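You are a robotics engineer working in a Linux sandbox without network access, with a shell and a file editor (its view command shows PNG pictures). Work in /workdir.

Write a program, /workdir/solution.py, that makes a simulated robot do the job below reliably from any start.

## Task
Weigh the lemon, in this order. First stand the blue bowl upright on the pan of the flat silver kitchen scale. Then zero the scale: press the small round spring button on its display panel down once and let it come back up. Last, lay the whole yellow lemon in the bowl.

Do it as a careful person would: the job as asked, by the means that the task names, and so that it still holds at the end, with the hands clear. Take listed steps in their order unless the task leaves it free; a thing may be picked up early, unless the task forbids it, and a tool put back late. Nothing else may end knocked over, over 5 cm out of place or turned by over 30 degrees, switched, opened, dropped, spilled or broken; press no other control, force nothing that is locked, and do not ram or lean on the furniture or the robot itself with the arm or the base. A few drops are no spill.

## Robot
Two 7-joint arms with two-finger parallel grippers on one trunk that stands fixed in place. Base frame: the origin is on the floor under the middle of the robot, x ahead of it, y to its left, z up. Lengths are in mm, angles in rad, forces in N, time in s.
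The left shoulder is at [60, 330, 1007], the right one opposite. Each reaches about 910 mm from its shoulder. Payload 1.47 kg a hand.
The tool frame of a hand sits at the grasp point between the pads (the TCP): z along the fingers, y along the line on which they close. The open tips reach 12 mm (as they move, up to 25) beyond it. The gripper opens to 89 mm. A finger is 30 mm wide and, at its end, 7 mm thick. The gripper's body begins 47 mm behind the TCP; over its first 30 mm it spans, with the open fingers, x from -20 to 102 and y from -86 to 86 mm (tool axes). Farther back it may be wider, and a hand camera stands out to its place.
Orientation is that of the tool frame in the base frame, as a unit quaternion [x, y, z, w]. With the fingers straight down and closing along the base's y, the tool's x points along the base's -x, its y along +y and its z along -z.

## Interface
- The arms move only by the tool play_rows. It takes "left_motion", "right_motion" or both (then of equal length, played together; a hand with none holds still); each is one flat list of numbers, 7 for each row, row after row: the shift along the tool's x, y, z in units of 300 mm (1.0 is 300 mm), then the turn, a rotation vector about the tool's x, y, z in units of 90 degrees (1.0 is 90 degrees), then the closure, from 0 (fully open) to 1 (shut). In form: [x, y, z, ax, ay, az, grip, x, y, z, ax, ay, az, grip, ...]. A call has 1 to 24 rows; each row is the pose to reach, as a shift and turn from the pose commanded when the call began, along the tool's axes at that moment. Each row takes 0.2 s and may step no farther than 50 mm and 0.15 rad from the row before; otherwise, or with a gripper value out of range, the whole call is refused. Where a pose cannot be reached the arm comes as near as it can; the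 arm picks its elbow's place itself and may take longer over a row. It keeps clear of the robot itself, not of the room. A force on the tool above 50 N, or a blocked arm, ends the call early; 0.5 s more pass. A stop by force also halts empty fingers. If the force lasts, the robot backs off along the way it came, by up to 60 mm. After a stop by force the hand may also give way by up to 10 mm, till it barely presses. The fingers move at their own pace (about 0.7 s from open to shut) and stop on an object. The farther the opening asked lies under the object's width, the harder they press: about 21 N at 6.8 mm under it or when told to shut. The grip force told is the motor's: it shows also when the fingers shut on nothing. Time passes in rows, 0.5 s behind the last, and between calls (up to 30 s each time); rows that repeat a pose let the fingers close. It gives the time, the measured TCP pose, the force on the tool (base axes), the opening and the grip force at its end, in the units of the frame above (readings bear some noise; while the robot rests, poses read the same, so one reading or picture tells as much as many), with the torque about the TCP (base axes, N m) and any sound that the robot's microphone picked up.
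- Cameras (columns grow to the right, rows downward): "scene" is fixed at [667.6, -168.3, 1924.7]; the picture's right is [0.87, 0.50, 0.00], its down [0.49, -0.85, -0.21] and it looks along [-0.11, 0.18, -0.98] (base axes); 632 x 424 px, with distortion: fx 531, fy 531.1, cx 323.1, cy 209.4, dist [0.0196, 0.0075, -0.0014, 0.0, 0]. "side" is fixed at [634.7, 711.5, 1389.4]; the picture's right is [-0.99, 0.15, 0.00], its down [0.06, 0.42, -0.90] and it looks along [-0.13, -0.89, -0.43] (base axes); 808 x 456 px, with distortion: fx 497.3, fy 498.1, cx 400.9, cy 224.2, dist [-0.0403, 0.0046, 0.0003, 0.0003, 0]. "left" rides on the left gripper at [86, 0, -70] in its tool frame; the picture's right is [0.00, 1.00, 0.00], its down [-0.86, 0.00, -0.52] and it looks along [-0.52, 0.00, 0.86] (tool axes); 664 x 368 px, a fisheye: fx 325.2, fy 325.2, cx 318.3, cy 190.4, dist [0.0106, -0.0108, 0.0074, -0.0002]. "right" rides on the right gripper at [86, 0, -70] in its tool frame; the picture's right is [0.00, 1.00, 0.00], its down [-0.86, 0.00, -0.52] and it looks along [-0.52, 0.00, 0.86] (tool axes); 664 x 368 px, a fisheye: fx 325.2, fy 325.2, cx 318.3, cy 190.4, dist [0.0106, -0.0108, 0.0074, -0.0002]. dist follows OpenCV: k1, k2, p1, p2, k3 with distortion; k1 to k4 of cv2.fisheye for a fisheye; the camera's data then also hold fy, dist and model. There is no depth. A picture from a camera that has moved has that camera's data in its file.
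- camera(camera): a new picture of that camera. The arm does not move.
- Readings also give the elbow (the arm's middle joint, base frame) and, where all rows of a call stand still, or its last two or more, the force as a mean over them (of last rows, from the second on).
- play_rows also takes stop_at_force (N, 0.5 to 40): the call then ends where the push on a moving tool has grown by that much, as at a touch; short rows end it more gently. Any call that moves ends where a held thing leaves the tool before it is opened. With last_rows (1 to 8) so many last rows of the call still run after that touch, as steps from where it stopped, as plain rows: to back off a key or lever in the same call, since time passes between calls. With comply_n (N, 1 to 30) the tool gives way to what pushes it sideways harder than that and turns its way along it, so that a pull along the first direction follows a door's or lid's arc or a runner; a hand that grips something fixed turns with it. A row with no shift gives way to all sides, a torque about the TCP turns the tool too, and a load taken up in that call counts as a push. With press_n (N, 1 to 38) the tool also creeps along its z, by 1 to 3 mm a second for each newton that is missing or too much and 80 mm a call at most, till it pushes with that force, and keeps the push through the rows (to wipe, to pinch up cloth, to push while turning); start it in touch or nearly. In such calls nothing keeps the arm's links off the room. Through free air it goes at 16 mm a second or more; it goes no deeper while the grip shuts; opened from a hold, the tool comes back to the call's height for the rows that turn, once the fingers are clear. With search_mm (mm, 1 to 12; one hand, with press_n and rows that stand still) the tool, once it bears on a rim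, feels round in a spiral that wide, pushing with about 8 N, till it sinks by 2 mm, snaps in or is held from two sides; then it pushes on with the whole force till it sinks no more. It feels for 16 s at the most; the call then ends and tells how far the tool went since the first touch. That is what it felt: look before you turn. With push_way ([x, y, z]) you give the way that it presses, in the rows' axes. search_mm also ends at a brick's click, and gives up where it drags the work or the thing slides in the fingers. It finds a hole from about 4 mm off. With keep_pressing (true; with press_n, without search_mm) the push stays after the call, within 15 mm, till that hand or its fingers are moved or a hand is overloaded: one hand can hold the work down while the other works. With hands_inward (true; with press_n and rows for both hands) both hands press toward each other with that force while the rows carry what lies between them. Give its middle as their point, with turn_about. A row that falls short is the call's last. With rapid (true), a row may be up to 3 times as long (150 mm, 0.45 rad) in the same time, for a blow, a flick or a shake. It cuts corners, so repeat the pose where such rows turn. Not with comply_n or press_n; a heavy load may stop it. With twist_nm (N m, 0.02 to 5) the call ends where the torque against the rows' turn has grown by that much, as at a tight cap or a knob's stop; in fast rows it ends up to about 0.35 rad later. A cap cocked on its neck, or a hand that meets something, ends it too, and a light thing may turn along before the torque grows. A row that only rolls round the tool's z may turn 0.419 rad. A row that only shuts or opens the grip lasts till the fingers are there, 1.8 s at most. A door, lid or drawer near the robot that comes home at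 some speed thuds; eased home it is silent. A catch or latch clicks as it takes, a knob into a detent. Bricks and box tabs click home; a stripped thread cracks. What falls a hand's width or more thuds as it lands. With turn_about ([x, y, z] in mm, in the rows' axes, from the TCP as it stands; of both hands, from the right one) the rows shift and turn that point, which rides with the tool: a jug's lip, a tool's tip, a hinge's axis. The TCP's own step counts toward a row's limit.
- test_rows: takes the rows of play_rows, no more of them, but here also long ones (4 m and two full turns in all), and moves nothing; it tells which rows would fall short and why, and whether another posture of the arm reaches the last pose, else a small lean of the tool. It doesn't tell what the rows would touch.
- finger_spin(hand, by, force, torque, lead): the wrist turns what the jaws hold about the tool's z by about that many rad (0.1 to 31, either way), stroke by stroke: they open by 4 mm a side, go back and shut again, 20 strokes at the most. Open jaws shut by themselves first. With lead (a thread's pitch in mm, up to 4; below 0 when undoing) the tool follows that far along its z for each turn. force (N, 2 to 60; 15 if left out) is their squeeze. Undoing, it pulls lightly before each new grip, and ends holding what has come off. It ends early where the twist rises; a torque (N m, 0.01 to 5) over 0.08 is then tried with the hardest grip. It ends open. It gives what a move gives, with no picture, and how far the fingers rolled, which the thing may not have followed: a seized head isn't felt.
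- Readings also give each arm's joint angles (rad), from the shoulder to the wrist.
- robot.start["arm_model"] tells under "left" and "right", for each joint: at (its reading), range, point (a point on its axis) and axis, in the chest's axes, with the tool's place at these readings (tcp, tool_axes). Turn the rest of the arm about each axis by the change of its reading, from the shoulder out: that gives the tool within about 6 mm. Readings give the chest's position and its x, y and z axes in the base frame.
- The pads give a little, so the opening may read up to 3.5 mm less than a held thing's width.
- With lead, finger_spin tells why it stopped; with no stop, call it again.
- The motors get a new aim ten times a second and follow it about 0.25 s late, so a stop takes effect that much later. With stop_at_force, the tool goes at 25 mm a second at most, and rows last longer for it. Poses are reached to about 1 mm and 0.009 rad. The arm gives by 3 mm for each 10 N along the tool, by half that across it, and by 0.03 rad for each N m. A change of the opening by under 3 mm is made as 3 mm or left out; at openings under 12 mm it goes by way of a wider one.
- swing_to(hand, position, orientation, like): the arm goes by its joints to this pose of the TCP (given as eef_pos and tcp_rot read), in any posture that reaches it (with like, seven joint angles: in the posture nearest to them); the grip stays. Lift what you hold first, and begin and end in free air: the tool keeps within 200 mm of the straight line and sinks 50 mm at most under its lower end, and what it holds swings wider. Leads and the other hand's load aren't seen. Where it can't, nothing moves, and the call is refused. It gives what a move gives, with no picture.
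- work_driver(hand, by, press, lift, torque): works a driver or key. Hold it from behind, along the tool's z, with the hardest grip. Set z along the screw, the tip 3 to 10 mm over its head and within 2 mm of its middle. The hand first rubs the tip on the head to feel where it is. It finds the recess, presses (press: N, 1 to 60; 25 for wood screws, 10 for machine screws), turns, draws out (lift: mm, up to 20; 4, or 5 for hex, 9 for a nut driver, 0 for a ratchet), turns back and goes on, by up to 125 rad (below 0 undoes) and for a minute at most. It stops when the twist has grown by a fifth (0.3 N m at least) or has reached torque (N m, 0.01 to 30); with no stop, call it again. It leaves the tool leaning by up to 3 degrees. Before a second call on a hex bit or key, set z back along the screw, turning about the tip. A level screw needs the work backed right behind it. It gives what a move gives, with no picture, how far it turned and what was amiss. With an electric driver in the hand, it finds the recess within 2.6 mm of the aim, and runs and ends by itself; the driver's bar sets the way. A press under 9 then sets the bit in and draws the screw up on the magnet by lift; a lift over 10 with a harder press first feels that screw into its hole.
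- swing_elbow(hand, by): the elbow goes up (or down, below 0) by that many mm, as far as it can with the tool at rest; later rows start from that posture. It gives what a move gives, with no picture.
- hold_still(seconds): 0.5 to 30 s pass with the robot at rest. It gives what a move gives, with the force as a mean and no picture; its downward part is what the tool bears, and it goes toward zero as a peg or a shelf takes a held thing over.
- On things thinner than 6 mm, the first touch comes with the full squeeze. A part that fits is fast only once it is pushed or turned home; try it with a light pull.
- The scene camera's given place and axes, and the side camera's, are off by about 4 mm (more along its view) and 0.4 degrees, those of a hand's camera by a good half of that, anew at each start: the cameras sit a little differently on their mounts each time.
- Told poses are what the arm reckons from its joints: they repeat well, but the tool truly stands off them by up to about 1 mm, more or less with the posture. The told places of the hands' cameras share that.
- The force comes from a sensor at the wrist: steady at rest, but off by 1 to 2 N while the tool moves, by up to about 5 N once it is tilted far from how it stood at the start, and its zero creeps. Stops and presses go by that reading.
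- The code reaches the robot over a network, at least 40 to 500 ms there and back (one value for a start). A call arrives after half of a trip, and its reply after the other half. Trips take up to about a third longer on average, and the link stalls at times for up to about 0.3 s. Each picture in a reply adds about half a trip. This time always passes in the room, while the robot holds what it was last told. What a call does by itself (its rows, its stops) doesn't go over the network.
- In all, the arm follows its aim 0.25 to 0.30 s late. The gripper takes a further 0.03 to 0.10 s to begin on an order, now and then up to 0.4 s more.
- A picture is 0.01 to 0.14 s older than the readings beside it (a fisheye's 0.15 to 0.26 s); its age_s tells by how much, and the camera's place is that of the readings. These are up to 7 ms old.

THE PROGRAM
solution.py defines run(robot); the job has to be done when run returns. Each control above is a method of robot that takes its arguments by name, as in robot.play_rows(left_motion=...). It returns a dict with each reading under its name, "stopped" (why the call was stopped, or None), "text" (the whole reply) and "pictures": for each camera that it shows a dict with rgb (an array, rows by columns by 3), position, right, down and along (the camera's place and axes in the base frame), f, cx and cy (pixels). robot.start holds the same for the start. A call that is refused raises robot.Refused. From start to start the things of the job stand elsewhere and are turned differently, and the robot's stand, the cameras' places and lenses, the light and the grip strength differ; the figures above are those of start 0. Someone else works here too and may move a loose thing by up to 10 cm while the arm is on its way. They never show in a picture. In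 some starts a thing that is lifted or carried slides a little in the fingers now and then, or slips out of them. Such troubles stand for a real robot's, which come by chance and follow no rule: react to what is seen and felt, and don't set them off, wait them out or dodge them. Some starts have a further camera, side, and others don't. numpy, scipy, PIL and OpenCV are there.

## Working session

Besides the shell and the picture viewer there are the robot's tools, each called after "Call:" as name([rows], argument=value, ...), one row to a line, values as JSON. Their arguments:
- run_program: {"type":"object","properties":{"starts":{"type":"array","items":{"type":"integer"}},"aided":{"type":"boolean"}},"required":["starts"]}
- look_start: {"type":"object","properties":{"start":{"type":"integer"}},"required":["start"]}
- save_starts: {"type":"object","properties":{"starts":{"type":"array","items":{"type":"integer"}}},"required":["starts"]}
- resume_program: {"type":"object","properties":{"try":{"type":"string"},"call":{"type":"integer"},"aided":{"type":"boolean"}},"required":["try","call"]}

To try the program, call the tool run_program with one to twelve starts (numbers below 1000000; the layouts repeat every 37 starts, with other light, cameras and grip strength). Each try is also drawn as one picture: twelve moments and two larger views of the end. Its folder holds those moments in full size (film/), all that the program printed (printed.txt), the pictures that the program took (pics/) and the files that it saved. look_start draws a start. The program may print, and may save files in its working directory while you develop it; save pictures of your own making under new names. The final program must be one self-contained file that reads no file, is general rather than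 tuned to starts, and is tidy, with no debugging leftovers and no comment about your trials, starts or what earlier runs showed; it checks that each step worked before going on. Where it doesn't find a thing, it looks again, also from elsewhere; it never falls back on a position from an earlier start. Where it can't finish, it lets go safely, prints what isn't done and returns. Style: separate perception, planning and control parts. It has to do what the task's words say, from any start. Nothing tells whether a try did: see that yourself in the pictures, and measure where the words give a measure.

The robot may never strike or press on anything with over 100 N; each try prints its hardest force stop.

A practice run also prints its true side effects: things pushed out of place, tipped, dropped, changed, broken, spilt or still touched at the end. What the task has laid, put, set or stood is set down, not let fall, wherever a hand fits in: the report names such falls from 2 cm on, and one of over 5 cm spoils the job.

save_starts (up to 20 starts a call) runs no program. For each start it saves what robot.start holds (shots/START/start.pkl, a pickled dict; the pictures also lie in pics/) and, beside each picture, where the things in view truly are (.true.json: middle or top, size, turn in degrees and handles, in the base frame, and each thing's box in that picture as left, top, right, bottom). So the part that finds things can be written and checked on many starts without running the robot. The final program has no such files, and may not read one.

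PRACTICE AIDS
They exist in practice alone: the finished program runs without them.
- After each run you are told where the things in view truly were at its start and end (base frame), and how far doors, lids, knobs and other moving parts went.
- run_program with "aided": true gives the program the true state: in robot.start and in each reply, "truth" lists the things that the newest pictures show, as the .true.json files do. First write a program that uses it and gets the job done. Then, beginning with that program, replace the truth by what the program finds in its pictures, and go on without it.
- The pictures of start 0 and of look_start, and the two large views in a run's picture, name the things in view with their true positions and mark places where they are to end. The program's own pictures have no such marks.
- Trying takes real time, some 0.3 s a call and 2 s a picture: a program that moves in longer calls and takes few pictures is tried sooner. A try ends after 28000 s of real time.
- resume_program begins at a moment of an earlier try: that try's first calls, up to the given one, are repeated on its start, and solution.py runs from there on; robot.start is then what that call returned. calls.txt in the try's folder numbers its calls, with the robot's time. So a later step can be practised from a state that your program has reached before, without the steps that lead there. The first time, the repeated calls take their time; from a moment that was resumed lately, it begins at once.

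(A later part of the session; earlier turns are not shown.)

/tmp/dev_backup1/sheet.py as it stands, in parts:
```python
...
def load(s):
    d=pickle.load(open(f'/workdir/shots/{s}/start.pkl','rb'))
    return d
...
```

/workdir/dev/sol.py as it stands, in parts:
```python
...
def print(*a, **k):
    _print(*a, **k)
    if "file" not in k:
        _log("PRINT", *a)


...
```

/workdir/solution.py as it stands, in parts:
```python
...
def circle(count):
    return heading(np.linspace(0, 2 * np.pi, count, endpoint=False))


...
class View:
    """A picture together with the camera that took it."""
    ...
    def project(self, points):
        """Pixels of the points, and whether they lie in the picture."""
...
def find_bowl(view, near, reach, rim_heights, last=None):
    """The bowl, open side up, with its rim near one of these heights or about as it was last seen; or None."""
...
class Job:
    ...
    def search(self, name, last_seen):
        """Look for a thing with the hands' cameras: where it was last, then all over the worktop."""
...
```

View /workdir/dev/verify_a.png

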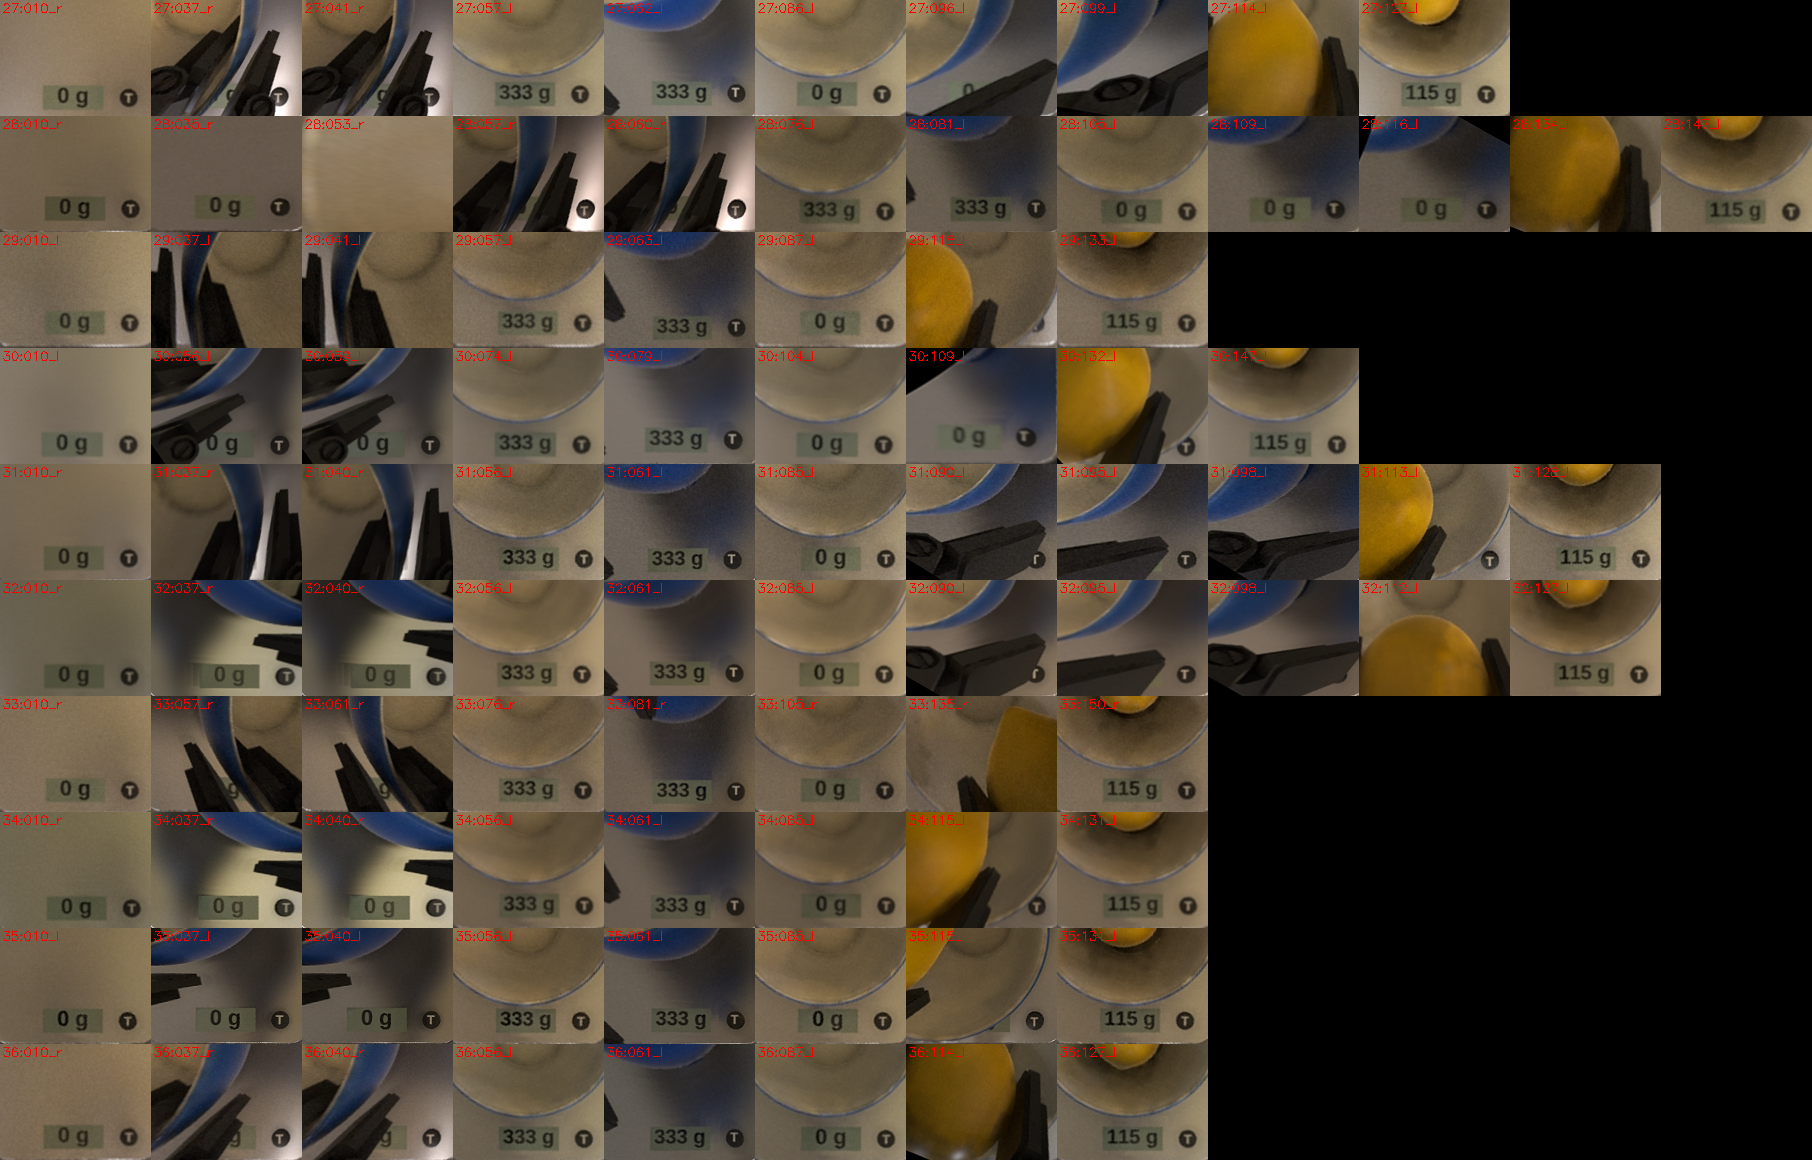

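View /workdir/dev/verify_b.png

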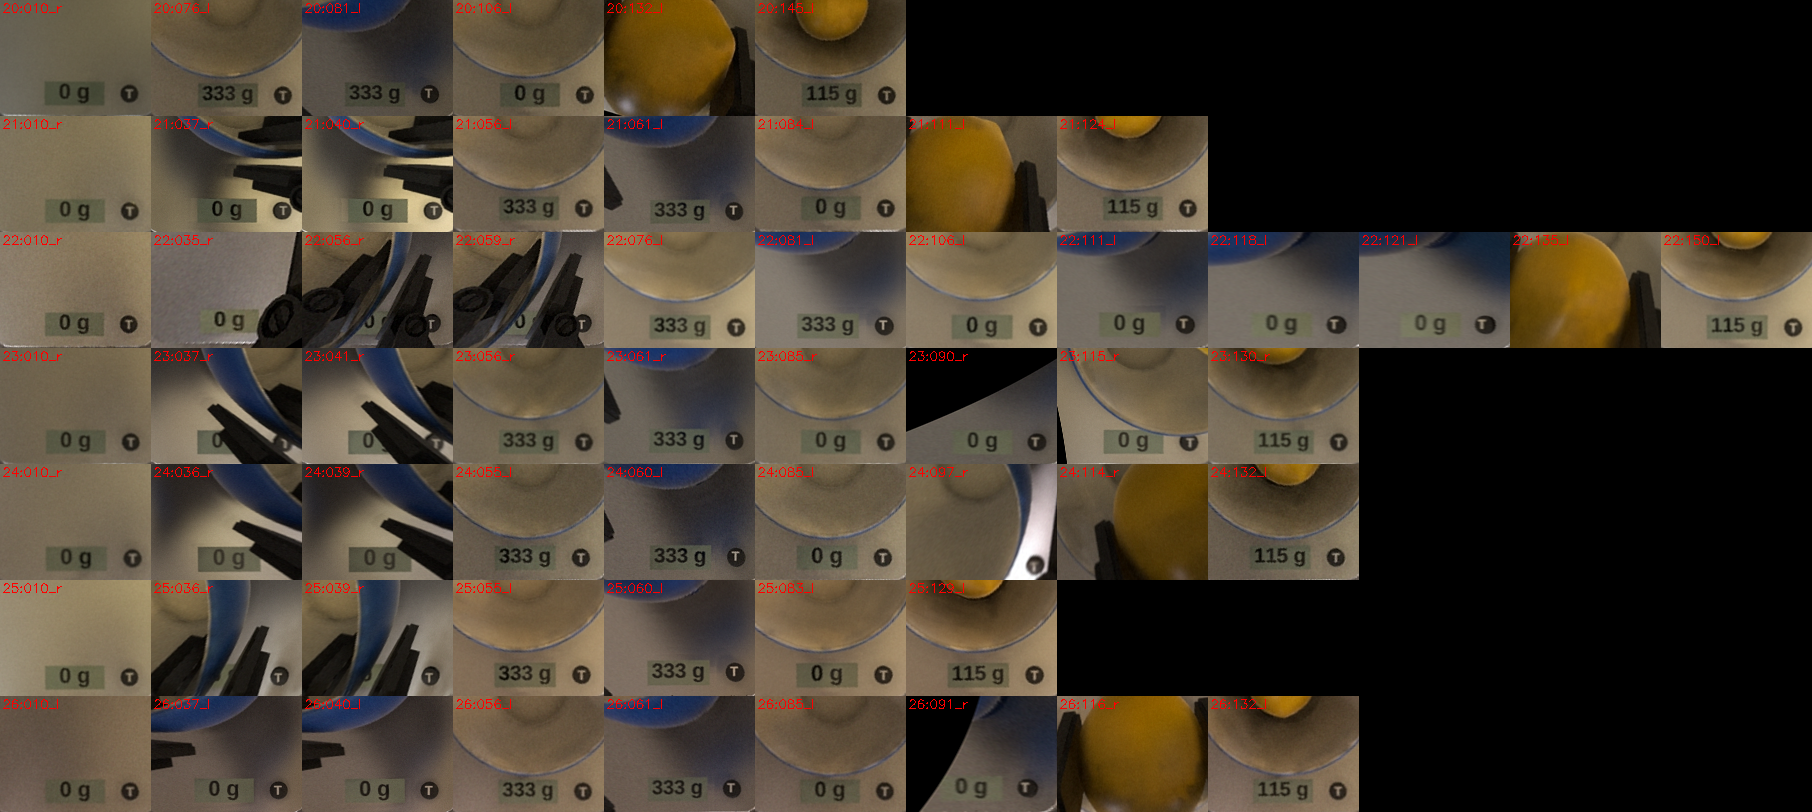

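```bash
cd /workdir && cat > dev/verify2.py <<'EOF'
import sys, glob, json, os, re
sys.path.insert(0,'/workdir'); sys.dont_write_bytecode=True
import numpy as np, cv2
from PIL import Image
import solution as S
st={20:(604,-349),22:(851,-82),28:(613,-301),30:(670,-203),33:(422,-698)}
rows=[]
for s,(x,y) in st.items():
    d=glob.glob(f'runs/02[01]_start{s}')[0]; tiles=[]; out=[]
    for f in [f for f in sorted(glob.glob(d+'/pics/*.png')) if re.search('(left|right)',f) and not os.path.basename(f).startswith('000')][1:6]:
        j=json.load(open(f[:-3]+'json')); j['rgb']=np.array(Image.open(f).convert('RGB')); v=S.View(j)
        b=S.find_bowl(v,np.array([x,y,915.]),150,[983.])
        out.append((os.path.basename(f)[:5], None if b is None else np.round(b.rim-[x,y,983]).astype(int).tolist(), np.round(v.position[2])))
        im=j['rgb'].copy(); px,seen=v.project(np.array([x,y,983.])+S.circle(60)*74)
        for p in px[seen]: cv2.circle(im,tuple(map(int,p)),2,(255,0,0),-1)
        im=cv2.resize(im,(332,184),interpolation=cv2.INTER_AREA); cv2.putText(im,f'{s}:'+os.path.basename(f)[:5],(2,14),0,0.5,(255,255,0),1); tiles.append(im)
    print(s,out); rows.append(np.hstack(tiles))
Image.fromarray(np.vstack(rows)).save('dev/verify_c.png')
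EOF
python3 dev/verify2.py
```

```text
20 [('015_r', [3, -1, -3], np.float64(1213.0)), ('022_r', [1, -3, -4], np.float64(1144.0)), ('026_r', [-12, -66, -4], np.float64(1093.0)), ('035_r', [-9, -61, -2], np.float64(1213.0)), ('043_r', [-12, -64, -4], np.float64(1144.0))]
22 [('015_r', [3, 0, -7], np.float64(1213.0)), ('022_r', [3, 4, -7], np.float64(1157.0)), ('026_r', [-38, 36, -6], np.float64(1109.0)), ('035_r', [-37, 32, -7], np.float64(1213.0)), ('042_r', [-36, 36, -7], np.float64(1159.0))]
28 [('015_r', [2, -3, 0], np.float64(1213.0)), ('023_r', [2, 1, -1], np.float64(1143.0)), ('026_r', [-19, 80, 1], np.float64(1092.0)), ('035_r', [-20, 74, 1], np.float64(1213.0)), ('043_r', [-19, 74, -1], np.float64(1144.0))]
30 [('015_l', [1, 2, 5], np.float64(1213.0)), ('022_l', [-1, 0, 6], np.float64(1158.0)), ('026_l', [-20, -63, 6], np.float64(1109.0)), ('034_l', [-18, -60, 5], np.float64(1213.0)), ('042_l', [-19, -62, 6], np.float64(1159.0))]
33 [('015_r', [3, -1, -6], np.float64(1213.0)), ('022_r', [-3, 0, -6], np.float64(1144.0)), ('026_r', [48, 37, -5], np.float64(1093.0)), ('035_r', [48, 37, -6], np.float64(1214.0)), ('043_r', [47, 37, -5], np.float64(1144.0))]
```

View /workdir/dev/verify_c.png

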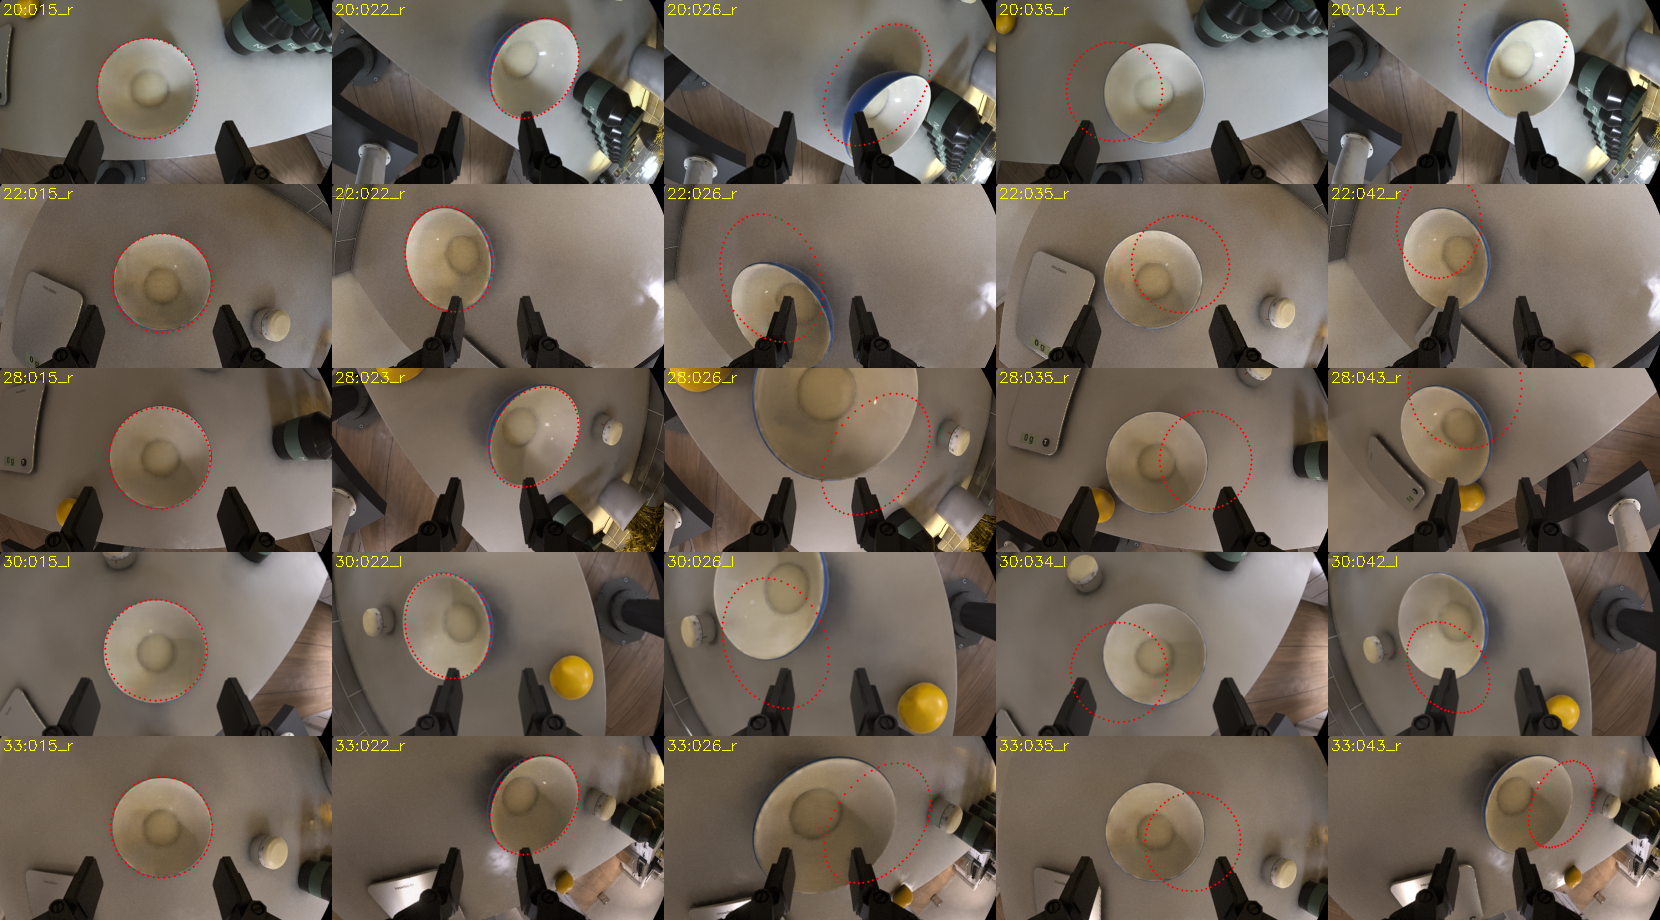

